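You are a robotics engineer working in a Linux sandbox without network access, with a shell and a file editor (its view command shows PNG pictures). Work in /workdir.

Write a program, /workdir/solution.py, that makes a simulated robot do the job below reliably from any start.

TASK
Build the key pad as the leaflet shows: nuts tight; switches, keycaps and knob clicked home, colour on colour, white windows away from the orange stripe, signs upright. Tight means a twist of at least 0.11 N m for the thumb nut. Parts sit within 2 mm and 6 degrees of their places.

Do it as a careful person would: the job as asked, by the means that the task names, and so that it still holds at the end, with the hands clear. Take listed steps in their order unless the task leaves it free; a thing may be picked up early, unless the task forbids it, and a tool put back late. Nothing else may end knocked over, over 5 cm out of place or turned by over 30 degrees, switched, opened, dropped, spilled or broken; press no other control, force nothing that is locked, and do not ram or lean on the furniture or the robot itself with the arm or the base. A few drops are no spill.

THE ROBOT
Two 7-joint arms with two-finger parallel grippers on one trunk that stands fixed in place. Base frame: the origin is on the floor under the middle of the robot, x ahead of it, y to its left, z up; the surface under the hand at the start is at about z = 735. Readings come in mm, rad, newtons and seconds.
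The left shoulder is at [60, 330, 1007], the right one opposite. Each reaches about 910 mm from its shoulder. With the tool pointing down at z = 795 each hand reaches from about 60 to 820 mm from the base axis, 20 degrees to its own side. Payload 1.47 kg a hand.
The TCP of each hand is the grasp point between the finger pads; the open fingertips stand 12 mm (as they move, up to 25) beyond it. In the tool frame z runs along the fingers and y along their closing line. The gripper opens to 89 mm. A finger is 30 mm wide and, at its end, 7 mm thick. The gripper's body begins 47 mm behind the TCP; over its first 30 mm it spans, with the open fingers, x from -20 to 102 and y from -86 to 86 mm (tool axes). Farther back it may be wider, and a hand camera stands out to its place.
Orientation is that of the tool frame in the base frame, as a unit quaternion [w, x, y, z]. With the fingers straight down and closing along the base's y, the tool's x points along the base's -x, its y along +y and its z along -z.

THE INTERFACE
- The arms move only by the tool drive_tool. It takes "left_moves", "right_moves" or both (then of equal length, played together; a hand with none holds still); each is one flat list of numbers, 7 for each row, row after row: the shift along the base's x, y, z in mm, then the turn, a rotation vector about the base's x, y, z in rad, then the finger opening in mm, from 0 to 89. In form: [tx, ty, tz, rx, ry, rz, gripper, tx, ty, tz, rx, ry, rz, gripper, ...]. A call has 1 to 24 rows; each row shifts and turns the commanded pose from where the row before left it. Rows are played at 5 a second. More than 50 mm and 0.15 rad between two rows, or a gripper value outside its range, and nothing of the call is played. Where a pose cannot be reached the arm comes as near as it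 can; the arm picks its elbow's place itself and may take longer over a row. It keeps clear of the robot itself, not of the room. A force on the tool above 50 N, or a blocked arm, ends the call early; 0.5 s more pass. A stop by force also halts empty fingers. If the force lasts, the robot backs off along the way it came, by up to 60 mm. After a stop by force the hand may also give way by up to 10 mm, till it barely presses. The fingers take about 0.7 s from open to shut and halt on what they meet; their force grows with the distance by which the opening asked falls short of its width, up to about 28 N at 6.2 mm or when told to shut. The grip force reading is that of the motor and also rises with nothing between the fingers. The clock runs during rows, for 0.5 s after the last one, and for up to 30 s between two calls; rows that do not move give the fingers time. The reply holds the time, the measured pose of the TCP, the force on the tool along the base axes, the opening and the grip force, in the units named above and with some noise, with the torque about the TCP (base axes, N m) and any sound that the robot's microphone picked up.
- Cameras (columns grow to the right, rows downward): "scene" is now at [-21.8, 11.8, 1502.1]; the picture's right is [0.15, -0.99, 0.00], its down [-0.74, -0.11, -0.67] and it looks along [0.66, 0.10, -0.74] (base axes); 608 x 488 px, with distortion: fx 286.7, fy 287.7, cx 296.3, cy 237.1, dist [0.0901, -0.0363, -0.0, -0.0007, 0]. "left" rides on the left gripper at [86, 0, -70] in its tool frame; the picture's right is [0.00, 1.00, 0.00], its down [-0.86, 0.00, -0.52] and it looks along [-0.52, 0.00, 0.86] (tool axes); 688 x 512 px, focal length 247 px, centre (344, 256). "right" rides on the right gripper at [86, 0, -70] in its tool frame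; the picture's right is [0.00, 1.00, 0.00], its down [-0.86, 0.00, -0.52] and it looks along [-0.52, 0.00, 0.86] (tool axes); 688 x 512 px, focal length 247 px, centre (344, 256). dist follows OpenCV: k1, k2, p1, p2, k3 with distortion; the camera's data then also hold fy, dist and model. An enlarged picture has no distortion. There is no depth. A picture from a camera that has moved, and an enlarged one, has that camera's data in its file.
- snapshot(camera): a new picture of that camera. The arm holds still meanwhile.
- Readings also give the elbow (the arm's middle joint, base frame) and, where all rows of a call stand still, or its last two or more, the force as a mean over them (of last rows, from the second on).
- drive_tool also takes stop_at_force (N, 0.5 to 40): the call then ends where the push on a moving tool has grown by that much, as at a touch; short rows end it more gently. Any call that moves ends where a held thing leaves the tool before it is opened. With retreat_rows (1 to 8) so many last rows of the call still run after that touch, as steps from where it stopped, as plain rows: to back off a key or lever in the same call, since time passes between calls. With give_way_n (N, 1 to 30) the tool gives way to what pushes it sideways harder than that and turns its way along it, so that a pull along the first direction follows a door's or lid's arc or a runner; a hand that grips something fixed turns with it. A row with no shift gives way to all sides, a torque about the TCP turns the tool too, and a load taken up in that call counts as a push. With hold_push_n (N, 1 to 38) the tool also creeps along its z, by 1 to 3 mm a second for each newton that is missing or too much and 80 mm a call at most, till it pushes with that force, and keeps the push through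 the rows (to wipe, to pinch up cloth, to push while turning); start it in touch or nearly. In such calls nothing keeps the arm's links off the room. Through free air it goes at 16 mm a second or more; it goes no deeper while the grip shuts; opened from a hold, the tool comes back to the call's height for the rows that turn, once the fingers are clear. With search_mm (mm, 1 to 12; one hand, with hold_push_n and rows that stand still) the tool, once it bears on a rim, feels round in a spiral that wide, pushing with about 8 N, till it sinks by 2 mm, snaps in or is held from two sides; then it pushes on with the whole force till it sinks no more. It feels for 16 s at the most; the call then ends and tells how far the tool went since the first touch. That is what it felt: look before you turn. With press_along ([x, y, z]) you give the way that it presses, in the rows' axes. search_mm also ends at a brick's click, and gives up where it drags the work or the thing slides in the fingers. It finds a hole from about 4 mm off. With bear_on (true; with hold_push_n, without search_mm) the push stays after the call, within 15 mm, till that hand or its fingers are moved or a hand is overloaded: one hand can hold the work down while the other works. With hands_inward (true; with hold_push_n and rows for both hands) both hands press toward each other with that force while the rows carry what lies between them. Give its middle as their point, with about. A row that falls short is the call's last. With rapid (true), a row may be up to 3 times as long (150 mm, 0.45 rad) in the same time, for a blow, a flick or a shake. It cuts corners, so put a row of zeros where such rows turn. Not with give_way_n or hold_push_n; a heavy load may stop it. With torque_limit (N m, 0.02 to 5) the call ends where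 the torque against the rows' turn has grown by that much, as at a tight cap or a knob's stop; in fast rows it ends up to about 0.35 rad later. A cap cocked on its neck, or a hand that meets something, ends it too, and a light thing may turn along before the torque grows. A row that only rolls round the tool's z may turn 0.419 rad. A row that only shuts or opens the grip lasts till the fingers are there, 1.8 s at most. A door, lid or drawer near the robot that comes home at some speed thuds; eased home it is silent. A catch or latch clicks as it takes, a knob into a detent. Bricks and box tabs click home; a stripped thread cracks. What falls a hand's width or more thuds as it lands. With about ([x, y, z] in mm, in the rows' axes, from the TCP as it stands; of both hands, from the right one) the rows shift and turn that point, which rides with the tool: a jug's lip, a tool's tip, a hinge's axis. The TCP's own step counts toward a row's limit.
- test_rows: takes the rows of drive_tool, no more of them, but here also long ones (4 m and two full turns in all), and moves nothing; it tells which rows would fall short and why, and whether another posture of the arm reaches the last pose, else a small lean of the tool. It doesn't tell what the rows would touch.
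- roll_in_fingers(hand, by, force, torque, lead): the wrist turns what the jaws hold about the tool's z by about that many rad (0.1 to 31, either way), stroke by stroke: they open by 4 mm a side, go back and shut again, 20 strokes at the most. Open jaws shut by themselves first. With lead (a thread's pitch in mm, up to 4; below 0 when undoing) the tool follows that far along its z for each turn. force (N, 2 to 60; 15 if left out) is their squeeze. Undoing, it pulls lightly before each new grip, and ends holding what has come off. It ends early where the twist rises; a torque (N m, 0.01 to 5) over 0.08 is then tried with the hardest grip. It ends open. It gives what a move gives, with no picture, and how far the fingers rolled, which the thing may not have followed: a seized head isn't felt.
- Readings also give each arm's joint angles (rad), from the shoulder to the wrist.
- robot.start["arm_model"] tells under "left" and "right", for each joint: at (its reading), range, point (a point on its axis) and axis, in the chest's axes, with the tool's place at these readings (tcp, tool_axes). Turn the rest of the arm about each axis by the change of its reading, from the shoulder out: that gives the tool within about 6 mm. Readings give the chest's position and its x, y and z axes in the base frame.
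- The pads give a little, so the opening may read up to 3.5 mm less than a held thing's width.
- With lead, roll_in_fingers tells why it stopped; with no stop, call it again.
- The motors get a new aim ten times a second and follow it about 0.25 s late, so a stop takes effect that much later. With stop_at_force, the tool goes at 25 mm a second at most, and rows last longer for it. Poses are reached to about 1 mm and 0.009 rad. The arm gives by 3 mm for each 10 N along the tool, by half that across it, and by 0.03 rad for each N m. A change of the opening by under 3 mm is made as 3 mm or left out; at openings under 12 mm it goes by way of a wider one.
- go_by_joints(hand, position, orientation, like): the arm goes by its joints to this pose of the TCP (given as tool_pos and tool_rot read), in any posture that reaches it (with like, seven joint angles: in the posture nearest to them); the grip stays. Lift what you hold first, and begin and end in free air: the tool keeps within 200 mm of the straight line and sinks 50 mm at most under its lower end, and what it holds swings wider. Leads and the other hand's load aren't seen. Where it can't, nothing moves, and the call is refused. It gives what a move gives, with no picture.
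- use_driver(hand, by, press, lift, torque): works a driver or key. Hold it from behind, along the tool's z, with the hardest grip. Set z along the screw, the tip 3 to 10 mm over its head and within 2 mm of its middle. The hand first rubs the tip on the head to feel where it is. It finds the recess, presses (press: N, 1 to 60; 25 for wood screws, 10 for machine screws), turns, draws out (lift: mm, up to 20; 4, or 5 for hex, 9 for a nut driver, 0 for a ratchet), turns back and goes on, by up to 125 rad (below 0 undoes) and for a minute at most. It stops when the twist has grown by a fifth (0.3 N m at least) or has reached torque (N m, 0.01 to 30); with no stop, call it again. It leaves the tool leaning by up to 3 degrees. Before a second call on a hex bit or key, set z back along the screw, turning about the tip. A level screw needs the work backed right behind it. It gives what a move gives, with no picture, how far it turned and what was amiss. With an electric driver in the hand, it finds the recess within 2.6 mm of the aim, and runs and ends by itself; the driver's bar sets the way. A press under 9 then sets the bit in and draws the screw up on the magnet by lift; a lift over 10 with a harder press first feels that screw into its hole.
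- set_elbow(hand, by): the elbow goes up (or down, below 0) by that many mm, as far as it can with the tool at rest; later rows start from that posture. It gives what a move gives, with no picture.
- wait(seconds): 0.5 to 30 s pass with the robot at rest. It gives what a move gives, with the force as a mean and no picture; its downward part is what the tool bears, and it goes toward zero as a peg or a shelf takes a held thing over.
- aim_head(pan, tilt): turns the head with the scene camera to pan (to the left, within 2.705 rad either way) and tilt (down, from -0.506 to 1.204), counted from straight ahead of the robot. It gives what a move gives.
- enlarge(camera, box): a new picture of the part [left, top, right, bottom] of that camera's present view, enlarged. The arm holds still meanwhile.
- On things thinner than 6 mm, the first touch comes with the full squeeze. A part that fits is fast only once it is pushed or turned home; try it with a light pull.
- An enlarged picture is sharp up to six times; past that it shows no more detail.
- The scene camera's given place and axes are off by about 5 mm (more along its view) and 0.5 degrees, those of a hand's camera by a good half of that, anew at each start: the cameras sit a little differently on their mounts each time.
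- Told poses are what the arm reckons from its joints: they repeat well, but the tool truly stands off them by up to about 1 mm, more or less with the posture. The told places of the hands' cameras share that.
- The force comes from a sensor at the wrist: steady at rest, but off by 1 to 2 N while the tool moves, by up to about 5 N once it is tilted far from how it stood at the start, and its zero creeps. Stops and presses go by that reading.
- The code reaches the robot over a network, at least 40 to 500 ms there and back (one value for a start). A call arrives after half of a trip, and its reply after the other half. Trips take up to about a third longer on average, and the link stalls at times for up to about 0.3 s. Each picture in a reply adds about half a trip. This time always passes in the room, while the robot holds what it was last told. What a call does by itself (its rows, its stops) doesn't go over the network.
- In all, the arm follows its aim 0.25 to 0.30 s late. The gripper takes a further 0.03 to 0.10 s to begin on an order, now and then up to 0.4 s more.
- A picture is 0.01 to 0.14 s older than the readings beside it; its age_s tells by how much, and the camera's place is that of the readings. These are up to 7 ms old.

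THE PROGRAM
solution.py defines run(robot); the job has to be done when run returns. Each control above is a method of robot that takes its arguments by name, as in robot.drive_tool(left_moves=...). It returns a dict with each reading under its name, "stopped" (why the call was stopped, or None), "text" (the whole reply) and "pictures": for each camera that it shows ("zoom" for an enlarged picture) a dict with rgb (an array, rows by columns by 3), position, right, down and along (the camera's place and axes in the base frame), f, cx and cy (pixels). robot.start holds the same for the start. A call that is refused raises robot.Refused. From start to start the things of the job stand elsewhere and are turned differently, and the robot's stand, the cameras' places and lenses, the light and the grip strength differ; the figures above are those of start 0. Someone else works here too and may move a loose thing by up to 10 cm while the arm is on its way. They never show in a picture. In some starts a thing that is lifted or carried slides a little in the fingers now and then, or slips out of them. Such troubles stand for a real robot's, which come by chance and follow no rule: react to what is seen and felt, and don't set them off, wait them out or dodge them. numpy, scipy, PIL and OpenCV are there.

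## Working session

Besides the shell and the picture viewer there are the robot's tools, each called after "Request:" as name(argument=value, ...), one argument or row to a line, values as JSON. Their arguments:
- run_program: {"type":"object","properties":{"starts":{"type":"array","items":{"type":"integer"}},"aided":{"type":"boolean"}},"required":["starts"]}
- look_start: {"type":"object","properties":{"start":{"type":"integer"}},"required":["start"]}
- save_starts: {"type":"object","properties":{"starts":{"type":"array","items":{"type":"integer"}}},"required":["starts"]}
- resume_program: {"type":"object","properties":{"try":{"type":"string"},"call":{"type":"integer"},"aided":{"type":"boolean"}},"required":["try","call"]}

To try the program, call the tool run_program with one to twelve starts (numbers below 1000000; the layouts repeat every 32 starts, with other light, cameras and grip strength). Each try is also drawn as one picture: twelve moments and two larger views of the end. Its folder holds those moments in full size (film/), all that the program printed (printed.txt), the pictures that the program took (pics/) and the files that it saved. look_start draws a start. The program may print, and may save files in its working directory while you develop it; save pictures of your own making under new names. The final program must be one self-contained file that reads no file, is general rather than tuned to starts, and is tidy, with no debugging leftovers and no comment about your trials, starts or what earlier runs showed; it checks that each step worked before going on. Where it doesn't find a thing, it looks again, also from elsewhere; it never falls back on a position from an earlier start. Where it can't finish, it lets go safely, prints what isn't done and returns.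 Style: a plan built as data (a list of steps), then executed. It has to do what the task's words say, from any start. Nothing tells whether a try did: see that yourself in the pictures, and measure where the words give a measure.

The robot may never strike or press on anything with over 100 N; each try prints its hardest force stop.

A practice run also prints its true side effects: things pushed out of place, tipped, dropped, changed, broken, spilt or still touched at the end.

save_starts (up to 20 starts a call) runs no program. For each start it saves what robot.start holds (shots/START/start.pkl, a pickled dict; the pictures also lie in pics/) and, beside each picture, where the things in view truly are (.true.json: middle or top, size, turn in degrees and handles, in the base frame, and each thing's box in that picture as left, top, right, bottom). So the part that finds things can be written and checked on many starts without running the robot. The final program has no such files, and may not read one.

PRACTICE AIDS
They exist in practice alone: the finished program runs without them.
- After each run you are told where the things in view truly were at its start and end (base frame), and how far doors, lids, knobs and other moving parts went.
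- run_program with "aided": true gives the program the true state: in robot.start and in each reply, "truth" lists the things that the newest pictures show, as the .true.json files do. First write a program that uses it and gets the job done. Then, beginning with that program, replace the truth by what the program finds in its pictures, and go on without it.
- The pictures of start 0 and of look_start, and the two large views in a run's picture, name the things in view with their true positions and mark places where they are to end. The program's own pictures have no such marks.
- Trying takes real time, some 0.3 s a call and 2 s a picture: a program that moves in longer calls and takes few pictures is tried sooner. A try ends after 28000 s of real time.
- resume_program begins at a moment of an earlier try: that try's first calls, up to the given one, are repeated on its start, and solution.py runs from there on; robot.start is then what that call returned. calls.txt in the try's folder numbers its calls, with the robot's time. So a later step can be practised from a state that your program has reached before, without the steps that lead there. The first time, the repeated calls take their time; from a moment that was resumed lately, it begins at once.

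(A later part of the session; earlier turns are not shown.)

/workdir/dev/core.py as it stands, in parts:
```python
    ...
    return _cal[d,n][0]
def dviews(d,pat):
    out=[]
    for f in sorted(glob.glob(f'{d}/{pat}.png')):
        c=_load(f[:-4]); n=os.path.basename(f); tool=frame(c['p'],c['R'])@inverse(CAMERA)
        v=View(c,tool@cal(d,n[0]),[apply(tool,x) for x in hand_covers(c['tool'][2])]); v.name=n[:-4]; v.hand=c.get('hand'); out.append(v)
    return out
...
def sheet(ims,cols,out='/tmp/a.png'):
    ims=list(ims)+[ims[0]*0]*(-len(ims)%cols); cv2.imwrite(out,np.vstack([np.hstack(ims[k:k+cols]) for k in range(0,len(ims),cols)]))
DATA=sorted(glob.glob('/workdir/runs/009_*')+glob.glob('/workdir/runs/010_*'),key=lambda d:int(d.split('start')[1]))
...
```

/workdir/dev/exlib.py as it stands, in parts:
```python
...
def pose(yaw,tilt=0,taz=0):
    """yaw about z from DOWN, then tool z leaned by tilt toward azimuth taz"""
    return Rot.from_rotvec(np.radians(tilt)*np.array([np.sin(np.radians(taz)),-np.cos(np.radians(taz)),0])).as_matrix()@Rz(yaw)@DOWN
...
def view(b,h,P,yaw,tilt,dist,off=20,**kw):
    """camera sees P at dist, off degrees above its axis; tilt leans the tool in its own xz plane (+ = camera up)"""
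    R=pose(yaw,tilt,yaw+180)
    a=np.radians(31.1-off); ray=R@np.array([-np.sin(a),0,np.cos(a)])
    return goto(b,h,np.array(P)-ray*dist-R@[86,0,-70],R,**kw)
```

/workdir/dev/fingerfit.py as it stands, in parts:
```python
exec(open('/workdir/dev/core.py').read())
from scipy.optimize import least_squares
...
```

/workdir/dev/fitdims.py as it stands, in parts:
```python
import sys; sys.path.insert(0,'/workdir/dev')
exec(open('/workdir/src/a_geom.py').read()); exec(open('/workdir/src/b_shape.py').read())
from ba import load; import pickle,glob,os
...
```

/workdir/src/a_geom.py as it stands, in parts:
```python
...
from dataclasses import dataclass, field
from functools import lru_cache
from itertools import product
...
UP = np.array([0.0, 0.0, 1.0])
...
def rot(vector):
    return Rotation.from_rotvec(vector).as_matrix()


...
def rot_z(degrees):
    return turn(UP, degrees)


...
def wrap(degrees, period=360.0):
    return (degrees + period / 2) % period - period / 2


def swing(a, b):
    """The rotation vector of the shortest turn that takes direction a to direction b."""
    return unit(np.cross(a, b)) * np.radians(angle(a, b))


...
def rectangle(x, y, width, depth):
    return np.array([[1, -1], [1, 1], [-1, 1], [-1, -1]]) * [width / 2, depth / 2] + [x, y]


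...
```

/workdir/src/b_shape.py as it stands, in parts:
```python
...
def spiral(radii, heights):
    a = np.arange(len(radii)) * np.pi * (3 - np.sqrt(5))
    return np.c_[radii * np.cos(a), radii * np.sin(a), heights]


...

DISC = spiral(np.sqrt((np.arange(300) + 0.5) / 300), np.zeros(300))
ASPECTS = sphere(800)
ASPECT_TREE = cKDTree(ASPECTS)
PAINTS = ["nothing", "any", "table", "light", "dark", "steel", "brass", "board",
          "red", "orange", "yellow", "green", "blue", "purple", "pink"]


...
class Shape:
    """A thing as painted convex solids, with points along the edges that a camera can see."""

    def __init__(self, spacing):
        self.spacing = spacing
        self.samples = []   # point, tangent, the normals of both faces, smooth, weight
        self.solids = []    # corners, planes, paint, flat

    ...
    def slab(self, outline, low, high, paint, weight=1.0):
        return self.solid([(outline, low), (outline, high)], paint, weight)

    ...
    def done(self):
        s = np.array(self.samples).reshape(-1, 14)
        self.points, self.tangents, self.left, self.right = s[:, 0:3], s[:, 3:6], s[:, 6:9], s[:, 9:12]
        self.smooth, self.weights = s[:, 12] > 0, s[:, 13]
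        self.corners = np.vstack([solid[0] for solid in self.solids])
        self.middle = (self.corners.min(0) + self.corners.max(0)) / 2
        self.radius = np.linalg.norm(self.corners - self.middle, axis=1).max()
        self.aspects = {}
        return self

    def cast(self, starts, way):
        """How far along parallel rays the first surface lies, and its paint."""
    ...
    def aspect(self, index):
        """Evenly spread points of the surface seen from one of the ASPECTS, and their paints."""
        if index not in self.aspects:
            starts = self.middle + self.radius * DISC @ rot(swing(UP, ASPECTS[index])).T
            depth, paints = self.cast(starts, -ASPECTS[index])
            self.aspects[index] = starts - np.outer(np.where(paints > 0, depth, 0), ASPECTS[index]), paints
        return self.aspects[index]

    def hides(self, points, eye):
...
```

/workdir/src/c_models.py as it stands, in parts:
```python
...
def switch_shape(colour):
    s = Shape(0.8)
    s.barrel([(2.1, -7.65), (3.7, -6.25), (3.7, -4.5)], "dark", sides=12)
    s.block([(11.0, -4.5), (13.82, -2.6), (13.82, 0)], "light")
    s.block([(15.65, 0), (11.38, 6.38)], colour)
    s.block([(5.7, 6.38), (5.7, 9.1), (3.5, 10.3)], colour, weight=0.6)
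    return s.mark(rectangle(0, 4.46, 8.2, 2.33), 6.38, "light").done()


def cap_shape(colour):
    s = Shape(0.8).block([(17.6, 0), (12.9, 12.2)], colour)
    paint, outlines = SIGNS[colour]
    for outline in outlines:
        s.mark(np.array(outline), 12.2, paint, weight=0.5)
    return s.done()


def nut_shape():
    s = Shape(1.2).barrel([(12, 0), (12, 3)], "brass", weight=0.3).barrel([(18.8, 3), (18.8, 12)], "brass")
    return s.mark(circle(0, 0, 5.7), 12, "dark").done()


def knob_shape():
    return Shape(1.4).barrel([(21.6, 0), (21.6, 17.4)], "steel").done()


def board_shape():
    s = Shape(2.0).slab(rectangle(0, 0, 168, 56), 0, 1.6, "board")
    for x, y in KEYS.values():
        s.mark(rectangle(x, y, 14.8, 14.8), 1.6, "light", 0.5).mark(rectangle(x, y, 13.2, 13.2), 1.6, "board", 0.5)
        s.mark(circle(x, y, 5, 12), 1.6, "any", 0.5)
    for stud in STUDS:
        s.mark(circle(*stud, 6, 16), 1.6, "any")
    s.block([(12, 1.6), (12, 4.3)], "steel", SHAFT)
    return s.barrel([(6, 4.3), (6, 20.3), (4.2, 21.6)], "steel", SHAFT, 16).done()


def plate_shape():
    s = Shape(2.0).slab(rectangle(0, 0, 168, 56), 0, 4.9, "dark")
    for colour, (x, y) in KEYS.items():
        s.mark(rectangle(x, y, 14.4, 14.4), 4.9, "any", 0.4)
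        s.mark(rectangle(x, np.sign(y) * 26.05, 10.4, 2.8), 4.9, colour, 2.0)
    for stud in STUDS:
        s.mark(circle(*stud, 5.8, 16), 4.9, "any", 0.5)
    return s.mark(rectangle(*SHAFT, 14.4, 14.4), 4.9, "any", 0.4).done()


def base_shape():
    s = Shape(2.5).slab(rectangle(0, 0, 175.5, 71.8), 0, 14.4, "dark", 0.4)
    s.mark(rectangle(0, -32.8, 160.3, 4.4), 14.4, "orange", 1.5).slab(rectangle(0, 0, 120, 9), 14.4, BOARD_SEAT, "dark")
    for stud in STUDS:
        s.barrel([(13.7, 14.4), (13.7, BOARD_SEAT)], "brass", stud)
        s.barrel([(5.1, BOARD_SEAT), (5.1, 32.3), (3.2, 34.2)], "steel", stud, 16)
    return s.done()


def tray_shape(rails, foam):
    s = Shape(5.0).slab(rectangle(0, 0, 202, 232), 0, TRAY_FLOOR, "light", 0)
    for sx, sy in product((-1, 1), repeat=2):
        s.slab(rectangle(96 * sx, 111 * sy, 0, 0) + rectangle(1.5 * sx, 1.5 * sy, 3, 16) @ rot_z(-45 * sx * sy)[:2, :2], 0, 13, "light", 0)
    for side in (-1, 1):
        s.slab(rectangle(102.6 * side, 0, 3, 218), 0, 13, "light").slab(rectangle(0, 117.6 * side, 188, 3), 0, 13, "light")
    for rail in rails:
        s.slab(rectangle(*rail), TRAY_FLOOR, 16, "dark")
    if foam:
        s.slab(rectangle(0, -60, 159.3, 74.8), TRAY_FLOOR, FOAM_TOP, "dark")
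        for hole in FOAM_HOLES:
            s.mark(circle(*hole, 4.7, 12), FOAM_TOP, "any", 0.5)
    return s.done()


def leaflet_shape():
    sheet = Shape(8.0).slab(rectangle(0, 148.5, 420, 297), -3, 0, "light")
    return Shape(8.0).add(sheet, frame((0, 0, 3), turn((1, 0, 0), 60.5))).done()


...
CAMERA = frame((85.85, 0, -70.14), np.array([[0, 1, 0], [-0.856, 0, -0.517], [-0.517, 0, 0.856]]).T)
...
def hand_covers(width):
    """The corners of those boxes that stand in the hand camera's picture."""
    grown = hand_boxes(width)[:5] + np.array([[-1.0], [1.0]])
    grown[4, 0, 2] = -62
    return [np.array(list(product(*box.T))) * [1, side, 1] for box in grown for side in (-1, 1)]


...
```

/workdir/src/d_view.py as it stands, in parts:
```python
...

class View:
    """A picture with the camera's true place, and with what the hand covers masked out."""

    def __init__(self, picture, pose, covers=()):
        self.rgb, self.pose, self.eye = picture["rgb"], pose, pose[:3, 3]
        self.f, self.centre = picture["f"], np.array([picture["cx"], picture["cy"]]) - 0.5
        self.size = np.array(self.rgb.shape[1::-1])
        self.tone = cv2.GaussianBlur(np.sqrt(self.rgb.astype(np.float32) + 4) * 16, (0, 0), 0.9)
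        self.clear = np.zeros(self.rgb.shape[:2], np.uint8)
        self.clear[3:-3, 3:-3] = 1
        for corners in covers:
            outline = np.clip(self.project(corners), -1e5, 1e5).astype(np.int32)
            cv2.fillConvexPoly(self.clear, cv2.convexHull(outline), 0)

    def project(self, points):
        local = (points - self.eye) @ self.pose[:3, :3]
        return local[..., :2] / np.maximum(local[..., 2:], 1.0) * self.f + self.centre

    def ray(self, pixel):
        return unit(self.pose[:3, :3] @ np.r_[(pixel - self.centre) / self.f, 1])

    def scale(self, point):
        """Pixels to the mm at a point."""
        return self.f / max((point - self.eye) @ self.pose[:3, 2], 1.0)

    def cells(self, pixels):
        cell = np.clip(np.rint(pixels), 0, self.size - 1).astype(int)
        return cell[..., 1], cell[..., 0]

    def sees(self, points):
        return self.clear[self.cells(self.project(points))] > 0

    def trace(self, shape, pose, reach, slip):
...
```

View /tmp/a.png

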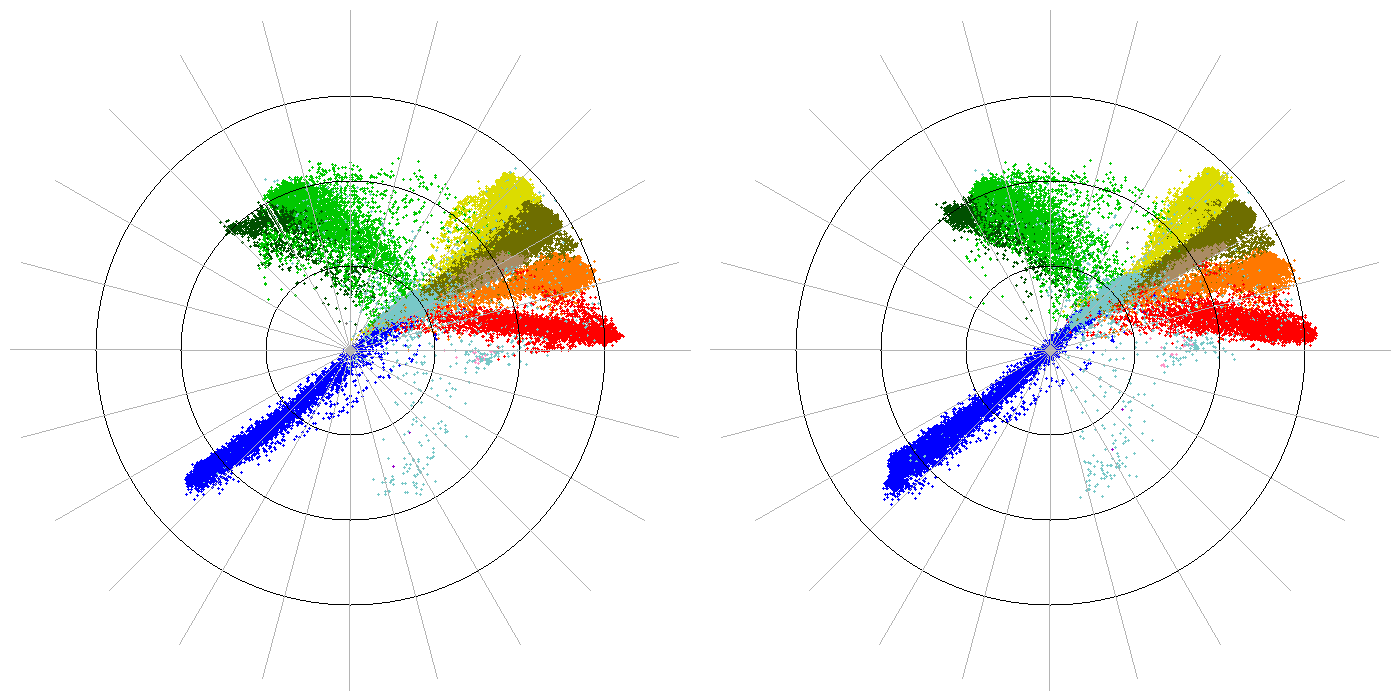

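```bash
cd /workdir; python3 - <<'E'
s=open('src/b_shape.py').read()
s=s.replace('''PAINTS = ["nothing", "any", "table", "light", "dark", "steel", "brass", "board",
          "red", "orange", "yellow", "green", "blue", "purple", "pink"]
''','''# Hue (degrees) and saturation of each paint, each with its spread, once the table has its usual colour.
TINTS = {"table": (33, 3.0, 0.48, 0.075), "brass": (35, 4.0, 0.69, 0.06), "red": (5, 6.5, 0.69, 0.13),
         "orange": (21, 4.0, 0.66, 0.11), "yellow": (46, 4.0, 0.66, 0.11), "green": (106, 18, 0.46, 0.14),
         "blue": (-141, 15, 0.5, 0.2), "purple": (-62, 20, 0.42, 0.16), "pink": (-4, 11, 0.38, 0.08)}
PAINTS = ["any", "light", "dark", "grey", *TINTS]
''')
s=s.replace('''    def __init__(self, spacing):
        self.spacing = spacing
''','''    def __init__(self, spacing, paint="any"):
        self.spacing, self.paint = spacing, PAINTS.index(paint)
''')
s=s.replace('''        """Evenly spread points of the surface seen from one of the ASPECTS, and their paints."""
        if index not in self.aspects:
            starts = self.middle + self.radius * DISC @ rot(swing(UP, ASPECTS[index])).T
            depth, paints = self.cast(starts, -ASPECTS[index])
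            self.aspects[index] = starts - np.outer(np.where(paints > 0, depth, 0), ASPECTS[index]), paints
        return self.aspects[index]
''','''        """Even samples of the look from one of the ASPECTS: points about the middle, paints, weights.

        Samples beside the shape count against its main paint.
        """
        if index not in self.aspects:
            starts = self.radius * self.disc @ rot(swing(UP, ASPECTS[index])).T
            depth, paints = self.cast(starts + self.middle, -ASPECTS[index])
            hit = np.isfinite(depth)
            points = starts - np.outer(np.where(hit, depth, 0), ASPECTS[index])
            self.aspects[index] = points.astype(np.float32), np.where(hit, paints, self.paint), np.where(hit, 1, -0.5)
        return self.aspects[index]
''')
s=s.replace("DISC = spiral(np.sqrt((np.arange(300) + 0.5) / 300), np.zeros(300))\n","")
s=s.replace("        self.aspects = {}\n","        count = 260 if self.radius < 30 else 1200\n        self.disc, self.aspects = spiral(np.sqrt((np.arange(count) + 0.5) / count), np.zeros(count)), {}\n")
open('src/b_shape.py','w').write(s)
s=open('src/c_models.py').read()
s=s.replace('"board"','"green"').replace('"steel"','"grey"')
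s=s.replace("    s = Shape(0.8)\n    s.barrel","    s = Shape(0.8, colour)\n    s.barrel").replace('(13.82, 0)], "light")','(13.82, 0)], "grey")').replace("Shape(0.8).block","Shape(0.8, colour).block").replace("Shape(1.2).barrel",'Shape(1.2, "brass").barrel').replace("Shape(1.4).barrel",'Shape(1.4, "grey").barrel')
s=s.replace('Shape(2.0).slab(rectangle(0, 0, 168, 56), 0, 1.6','Shape(2.0, "green").slab(rectangle(0, 0, 168, 56), 0, 1.6').replace('Shape(2.0).slab(rectangle(0, 0, 168, 56), 0, 4.9','Shape(2.0, "dark").slab(rectangle(0, 0, 168, 56), 0, 4.9').replace("Shape(2.5).slab",'Shape(2.5, "dark").slab').replace("Shape(5.0).slab",'Shape(5.0, "light").slab').replace("return Shape(8.0).add",'return Shape(8.0, "light").add')
s=s.replace('s.slab(rectangle(96 * sx, 111 * sy, 0, 0) + rectangle(1.5 * sx, 1.5 * sy, 3, 16) @ rot_z(-45 * sx * sy)[:2, :2], 0, 13, "light", 0)','s.slab(rectangle(0, 0, 3, 15) @ rot_z(-45 * sx * sy)[:2, :2] + (99 * sx, 114 * sy), 0, 13, "light", 0)')
open('src/c_models.py','w').write(s)
s=open('src/d_view.py').read()
s=s.replace('''class View:
    """A picture with the camera's true place, and with what the hand covers masked out."""

    def __init__(self, picture, pose, covers=()):
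        self.rgb, self.pose, self.eye = picture["rgb"], pose, pose[:3, 3]
''','''def chroma(rgb):
    """Hue (degrees), saturation and brightness."""
    red, green, blue = np.moveaxis(rgb, -1, 0)
    bright = rgb.max(-1)
    a, b = (red - (green + blue) / 2) / (bright + 12), 0.866 * (green - blue) / (bright + 12)
    return np.degrees(np.arctan2(b, a)), np.hypot(a, b), bright


def colour_balance(view):
    """The gains that give the wooden table in this view its usual colour."""
    rgb = view.rgb[view.clear > 0].astype(np.float32)
    hue, saturation, bright = chroma(rgb)
    wood = np.median(rgb[(np.abs(hue - 33) < 12) & (np.abs(saturation - 0.52) < 0.17) & (bright > 60)], axis=0)
    return (np.array([1.4, 1.0, 0.52]) * wood[1] / wood).astype(np.float32)


class View:
    """A picture with the camera's true place, and with what the hand covers masked out."""

    def __init__(self, picture, pose, covers=(), balance=1.0):
        self.rgb, self.pose, self.eye, self.balance = picture["rgb"], pose, pose[:3, 3], balance
''')
s=s.replace('''        for corners in covers:
            outline = np.clip(self.project(corners), -1e5, 1e5).astype(np.int32)
            cv2.fillConvexPoly(self.clear, cv2.convexHull(outline), 0)
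''','''        for corners in covers:
            self.cover(corners)

    def cover(self, corners):
        outline = np.clip(self.project(corners), -2e4, 2e4).astype(np.int32)
        cv2.fillConvexPoly(self.clear, cv2.convexHull(outline), 0)

    @cached_property
    def paints(self):
        """How well each pixel fits each of the PAINTS, from -100 to 100."""
        hue, saturation, bright = chroma(cv2.GaussianBlur(self.rgb.astype(np.float32), (0, 0), 1.0) * self.balance)
        blur = 1 + np.square(25 / (bright + 1))
        fits = [np.exp(-0.5 * (np.square(wrap(hue - h) / dh) + np.square((saturation - s) / ds)) / blur)
                for h, dh, s, ds in TINTS.values()]
        off_grey = np.square(saturation) + 0.03 - 0.34 * saturation * np.cos(np.radians(hue - 42))
        fits = np.array([np.exp(-0.5 * off_grey / 0.11 ** 2 / blur)] + fits, np.float32)
        share = fits / (fits.sum(0) + 0.03)
        light = np.clip((bright - 55) / 40, 0, 1)
        layers = [0 * light + 0.5, share[0] * light, np.maximum(share[0], bright < 35) * (1 - light),
                  np.minimum(share[0], 0.6), *share[1:]]
        return (np.array(layers) * 200 - 100).astype(np.int8)
''')
open('src/d_view.py','w').write(s)
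s=open('src/a_geom.py').read(); s=s.replace("from functools import lru_cache","from functools import cached_property"); open('src/a_geom.py','w').write(s)
s=open('dev/core.py').read()
s=s.replace("v.name=n[:-4]; v.hand=c.get('hand'); out.append(v)","v.name=n[:-4]; v.hand=c.get('hand'); v.balance=bal(d,n[0]); out.append(v)")
s=s.replace("def dviews","""_bal={}
def bal(d,n):
    if (d,n) not in _bal: _bal[d,n]=colour_balance(View(_load(f'{d}/{n}00a'),CAMERA,hand_covers(89)))
    return _bal[d,n]
PAL=np.array([(0,0,0),(230,230,230),(50,50,50),(128,128,128),(100,140,170),(0,110,110),(0,0,255),(0,120,255),(0,230,230),(0,200,0),(255,0,0),(200,0,150),(200,150,255)],np.uint8)
def labels(v):
    p=v.paints.copy(); p[3]=-100; return PAL[p.argmax(0)]*v.clear[...,None]
def dviews""")
open('dev/core.py','w').write(s)
E
cat > /tmp/t.py <<'E'
exec(open('/workdir/dev/core.py').read())
ims=[]
for di,n in((1,'L01t0'),(2,'R00t0'),(5,'L02t1'),(7,'R01t0'),(8,'L01t0'),(3,'R00t1')):
    v=dviews(DATA[di],n)[0]; t=time.time(); l=labels(v); print(time.time()-t); ims+=[cv2.resize(x,None,fx=.55,fy=.55,interpolation=cv2.INTER_AREA) for x in(v.rgb[...,::-1],l)]
sheet(ims,4)
E
rm -f /tmp/a.png; python3 /tmp/t.py
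```

```text
0.11298632621765137
0.06657648086547852
0.06920623779296875
0.07036328315734863
0.06934380531311035
0.06909894943237305
```

View /tmp/a.png

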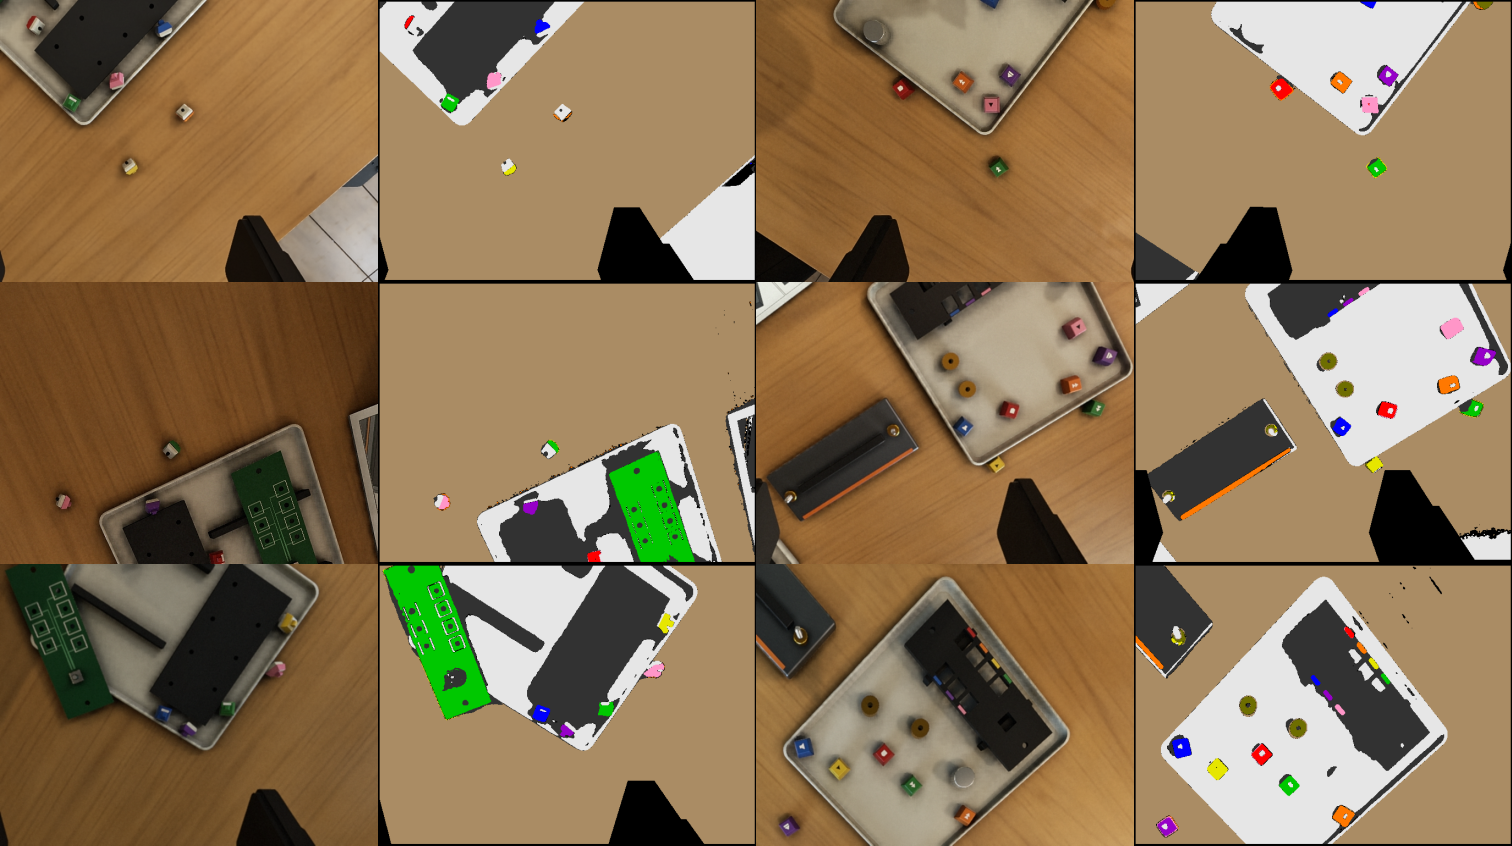

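```bash
cd /workdir && ls && wc -l src/* dev/*.py
```

```text
dev
pics
runs
shots
solution.py
src
start0
tl.py
  111 src/a_geom.py
  131 src/b_shape.py
  139 src/c_models.py
  143 src/d_view.py
   47 dev/ba.py
   38 dev/core.py
   18 dev/ex1.py
   26 dev/ex2.py
   11 dev/ex3.py
   28 dev/ex4.py
   25 dev/ex5.py
   26 dev/ex6.py
   32 dev/ex7.py
   13 dev/ex8.py
   31 dev/ex9.py
   16 dev/exc.py
   88 dev/exlib.py
   40 dev/fingerfit.py
   70 dev/fitdims.py
   31 dev/kin.py
   10 dev/mont.py
 1074 total
```

```bash
cd /workdir && cat src/a_geom.py src/b_shape.py
```

```text
"""Builds the key pad: board, plate, two nuts, seven switches, seven keycaps and the knob.

Parts are found by fitting edge models to the hand cameras' pictures. The job is a list of steps;
each step brings one part to its place and checks it there. Lengths are in mm, poses are 4 x 4.
"""
from dataclasses import dataclass, field
from functools import cached_property
from itertools import product

import cv2
import numpy as np
from scipy.spatial import cKDTree
from scipy.spatial.transform import Rotation

# ---------------------------------------------------------------- geometry

UP = np.array([0.0, 0.0, 1.0])
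DOWN = np.diag([-1.0, 1.0, -1.0])


def unit(v):
    v = np.asarray(v, float)
    return v / np.maximum(np.linalg.norm(v, axis=-1, keepdims=True), 1e-12)


def norm(v):
    return float(np.linalg.norm(v))


def rot(vector):
    return Rotation.from_rotvec(vector).as_matrix()


def rotvec(matrix):
    return Rotation.from_matrix(matrix).as_rotvec()


def turn(axis, degrees):
    return rot(unit(axis) * np.radians(degrees))


def rot_z(degrees):
    return turn(UP, degrees)


def frame(position=(0, 0, 0), axes=None):
    pose = np.eye(4)
    pose[:3, 3] = position
    if axes is not None:
        pose[:3, :3] = axes
    return pose


def inverse(pose):
    return frame(-pose[:3, :3].T @ pose[:3, 3], pose[:3, :3].T)


def apply(pose, points):
    return np.asarray(points, float) @ pose[:3, :3].T + pose[:3, 3]


def shifted(pose, by):
    return frame(pose[:3, 3] + by, pose[:3, :3])


def angle(a, b):
    return float(np.degrees(np.arccos(np.clip(unit(a) @ unit(b), -1, 1))))


def heading(v):
    return float(np.degrees(np.arctan2(v[1], v[0])))


def level(degrees):
    return np.array([np.cos(np.radians(degrees)), np.sin(np.radians(degrees)), 0.0])


def wrap(degrees, period=360.0):
    return (degrees + period / 2) % period - period / 2


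def swing(a, b):
    """The rotation vector of the shortest turn that takes direction a to direction b."""
    return unit(np.cross(a, b)) * np.radians(angle(a, b))


def tilt_of(pose):
    return angle(pose[:3, 2], UP)


def yaw_of(pose):
    return heading(rot(swing(pose[:3, 2], UP)) @ pose[:3, 0])


def levelled(pose):
    return frame(pose[:3, 3], rot_z(yaw_of(pose)))


def rectangle(x, y, width, depth):
    return np.array([[1, -1], [1, 1], [-1, 1], [-1, -1]]) * [width / 2, depth / 2] + [x, y]


def circle(x, y, diameter, sides=24):
    a = np.arange(sides) * 2 * np.pi / sides
    return np.c_[x + diameter / 2 * np.cos(a), y + diameter / 2 * np.sin(a)]


def raised(outline, z):
    return np.c_[outline, np.full(len(outline), float(z))]


# ---------------------------------------------------------------- shapes

def spiral(radii, heights):
    a = np.arange(len(radii)) * np.pi * (3 - np.sqrt(5))
    return np.c_[radii * np.cos(a), radii * np.sin(a), heights]


def sphere(count):
    z = 1 - (2 * np.arange(count) + 1) / count
    return spiral(np.sqrt(1 - z * z), z)


ASPECTS = sphere(800)
ASPECT_TREE = cKDTree(ASPECTS)
# Hue (degrees) and saturation of each paint, each with its spread, once the table has its usual colour.
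TINTS = {"table": (33, 3.0, 0.48, 0.075), "brass": (35, 4.0, 0.69, 0.06), "red": (5, 6.5, 0.69, 0.13),
         "orange": (21, 4.0, 0.66, 0.11), "yellow": (46, 4.0, 0.66, 0.11), "green": (106, 18, 0.46, 0.14),
         "blue": (-141, 15, 0.5, 0.2), "purple": (-62, 20, 0.42, 0.16), "pink": (-4, 11, 0.38, 0.08)}
PAINTS = ["any", "light", "dark", "grey", *TINTS]


def pierce(planes, starts, ways):
    """Where along the rays they enter and leave a convex solid."""
    room = planes[:, 3] - starts @ planes[:, :3].T
    rate = ways @ planes[:, :3].T
    rate = np.where(np.abs(rate) < 1e-9, 1e-9, rate)
    return np.where(rate < 0, room / rate, -np.inf).max(-1), np.where(rate > 0, room / rate, np.inf).min(-1)


class Shape:
    """A thing as painted convex solids, with points along the edges that a camera can see."""

    def __init__(self, spacing, paint="any"):
        self.spacing, self.paint = spacing, PAINTS.index(paint)
        self.samples = []   # point, tangent, the normals of both faces, smooth, weight
        self.solids = []    # corners, planes, paint, flat

    def edge(self, a, b, left, right, smooth, weight):
        count = max(1, round(norm(b - a) / self.spacing))
        for s in (np.arange(count) + 0.5) / count:
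            self.samples.append(np.r_[a + s * (b - a), unit(b - a), left, right, smooth, weight])

    def solid(self, rings, paint, weight=1.0, flat=False):
        """Adds the convex solid through outlines at rising heights, given as (outline, z)."""
        rings = [raised(outline, z) for outline, z in rings]
        sides = len(rings[0])
        walls = [unit(np.cross(np.roll(low, -1, 0) - low, high - low)) for low, high in zip(rings, rings[1:])]
        faces = [np.tile(-UP, (sides, 1))] + walls + [np.tile(UP, (sides, 1))]
        for k, i in product(range(len(rings)), range(sides if weight else 0)):
            corner, following = rings[k][i], rings[k][(i + 1) % sides]
            if not flat:
                self.edge(corner, following, faces[k][i], faces[k + 1][i], False, weight)
            elif k:
                self.edge(corner, following, UP, UP, False, weight)
            if k < len(walls) and not flat:
                self.edge(corner, rings[k + 1][i], walls[k][i], walls[k][i - 1], sides > 8, weight)
        planes = [np.c_[wall, np.sum(wall * ring, 1)] for wall, ring in zip(walls, rings)]
        planes += [[np.r_[-UP, -rings[0][0, 2]]], [np.r_[UP, rings[-1][0, 2]]]]
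        self.solids.append((np.vstack(rings), np.vstack(planes), PAINTS.index(paint), flat))
        return self

    def slab(self, outline, low, high, paint, weight=1.0):
        return self.solid([(outline, low), (outline, high)], paint, weight)

    def block(self, rings, paint, at=(0, 0), weight=1.0):
        return self.solid([(rectangle(*at, size, size), z) for size, z in rings], paint, weight)

    def barrel(self, rings, paint, at=(0, 0), sides=24, weight=1.0):
        return self.solid([(circle(*at, size, sides), z) for size, z in rings], paint, weight)

    def mark(self, outline, z, paint, weight=1.0):
        return self.solid([(outline, z - 0.02), (outline, z + 0.02)], paint, weight, flat=True)

    def add(self, other, pose):
        axes = pose[:3, :3].T
        for s in other.samples:
            self.samples.append(np.r_[apply(pose, s[:3]), (s[3:12].reshape(3, 3) @ axes).ravel(), s[12:]])
        for corners, planes, paint, flat in other.solids:
            normals = planes[:, :3] @ axes
            self.solids.append((apply(pose, corners), np.c_[normals, planes[:, 3] + normals @ pose[:3, 3]], paint, flat))
        return self

    def done(self):
        s = np.array(self.samples).reshape(-1, 14)
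        self.points, self.tangents, self.left, self.right = s[:, 0:3], s[:, 3:6], s[:, 6:9], s[:, 9:12]
        self.smooth, self.weights = s[:, 12] > 0, s[:, 13]
        self.corners = np.vstack([solid[0] for solid in self.solids])
        self.middle = (self.corners.min(0) + self.corners.max(0)) / 2
        self.radius = np.linalg.norm(self.corners - self.middle, axis=1).max()
        count = 260 if self.radius < 30 else 1200
        self.disc, self.aspects = spiral(np.sqrt((np.arange(count) + 0.5) / count), np.zeros(count)), {}
        return self

    def cast(self, starts, way):
        """How far along parallel rays the first surface lies, and its paint."""
        depth, paints = np.full(len(starts), np.inf), np.zeros(len(starts), int)
        for _, planes, paint, _ in self.solids:
            enter, leave = pierce(planes, starts, way)
            hit = (enter < leave) & (enter <= depth + 1e-6)
            depth[hit], paints[hit] = enter[hit], paint
        return depth, paints

    def aspect(self, index):
        """Even samples of the look from one of the ASPECTS: points about the middle, paints, weights.

        Samples beside the shape count against its main paint.
        """
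        if index not in self.aspects:
            starts = self.radius * self.disc @ rot(swing(UP, ASPECTS[index])).T
            depth, paints = self.cast(starts + self.middle, -ASPECTS[index])
            hit = np.isfinite(depth)
            points = starts - np.outer(np.where(hit, depth, 0), ASPECTS[index])
            self.aspects[index] = points.astype(np.float32), np.where(hit, paints, self.paint), np.where(hit, 1, -0.5)
        return self.aspects[index]

    def hides(self, points, eye):
        hidden = np.zeros(len(points), bool)
        for _, planes, _, flat in self.solids:
            if not flat:
                enter, leave = pierce(planes - [0, 0, 0, 0.06], points, eye - points)
                hidden |= np.maximum(enter, 0) < np.minimum(leave, 1)
        return hidden

    def seen_edges(self, eye):
        sight = unit(eye - self.points)
        a, b = np.sum(sight * self.left, 1), np.sum(sight * self.right, 1)
        facing = np.where(self.smooth, (a > 0) != (b > 0), np.maximum(a, b) > 0.02)
        index = np.flatnonzero(facing & (np.abs(np.sum(sight * self.tangents, 1)) < 0.94))
        return index[~self.hides(self.points[index], eye)]
```

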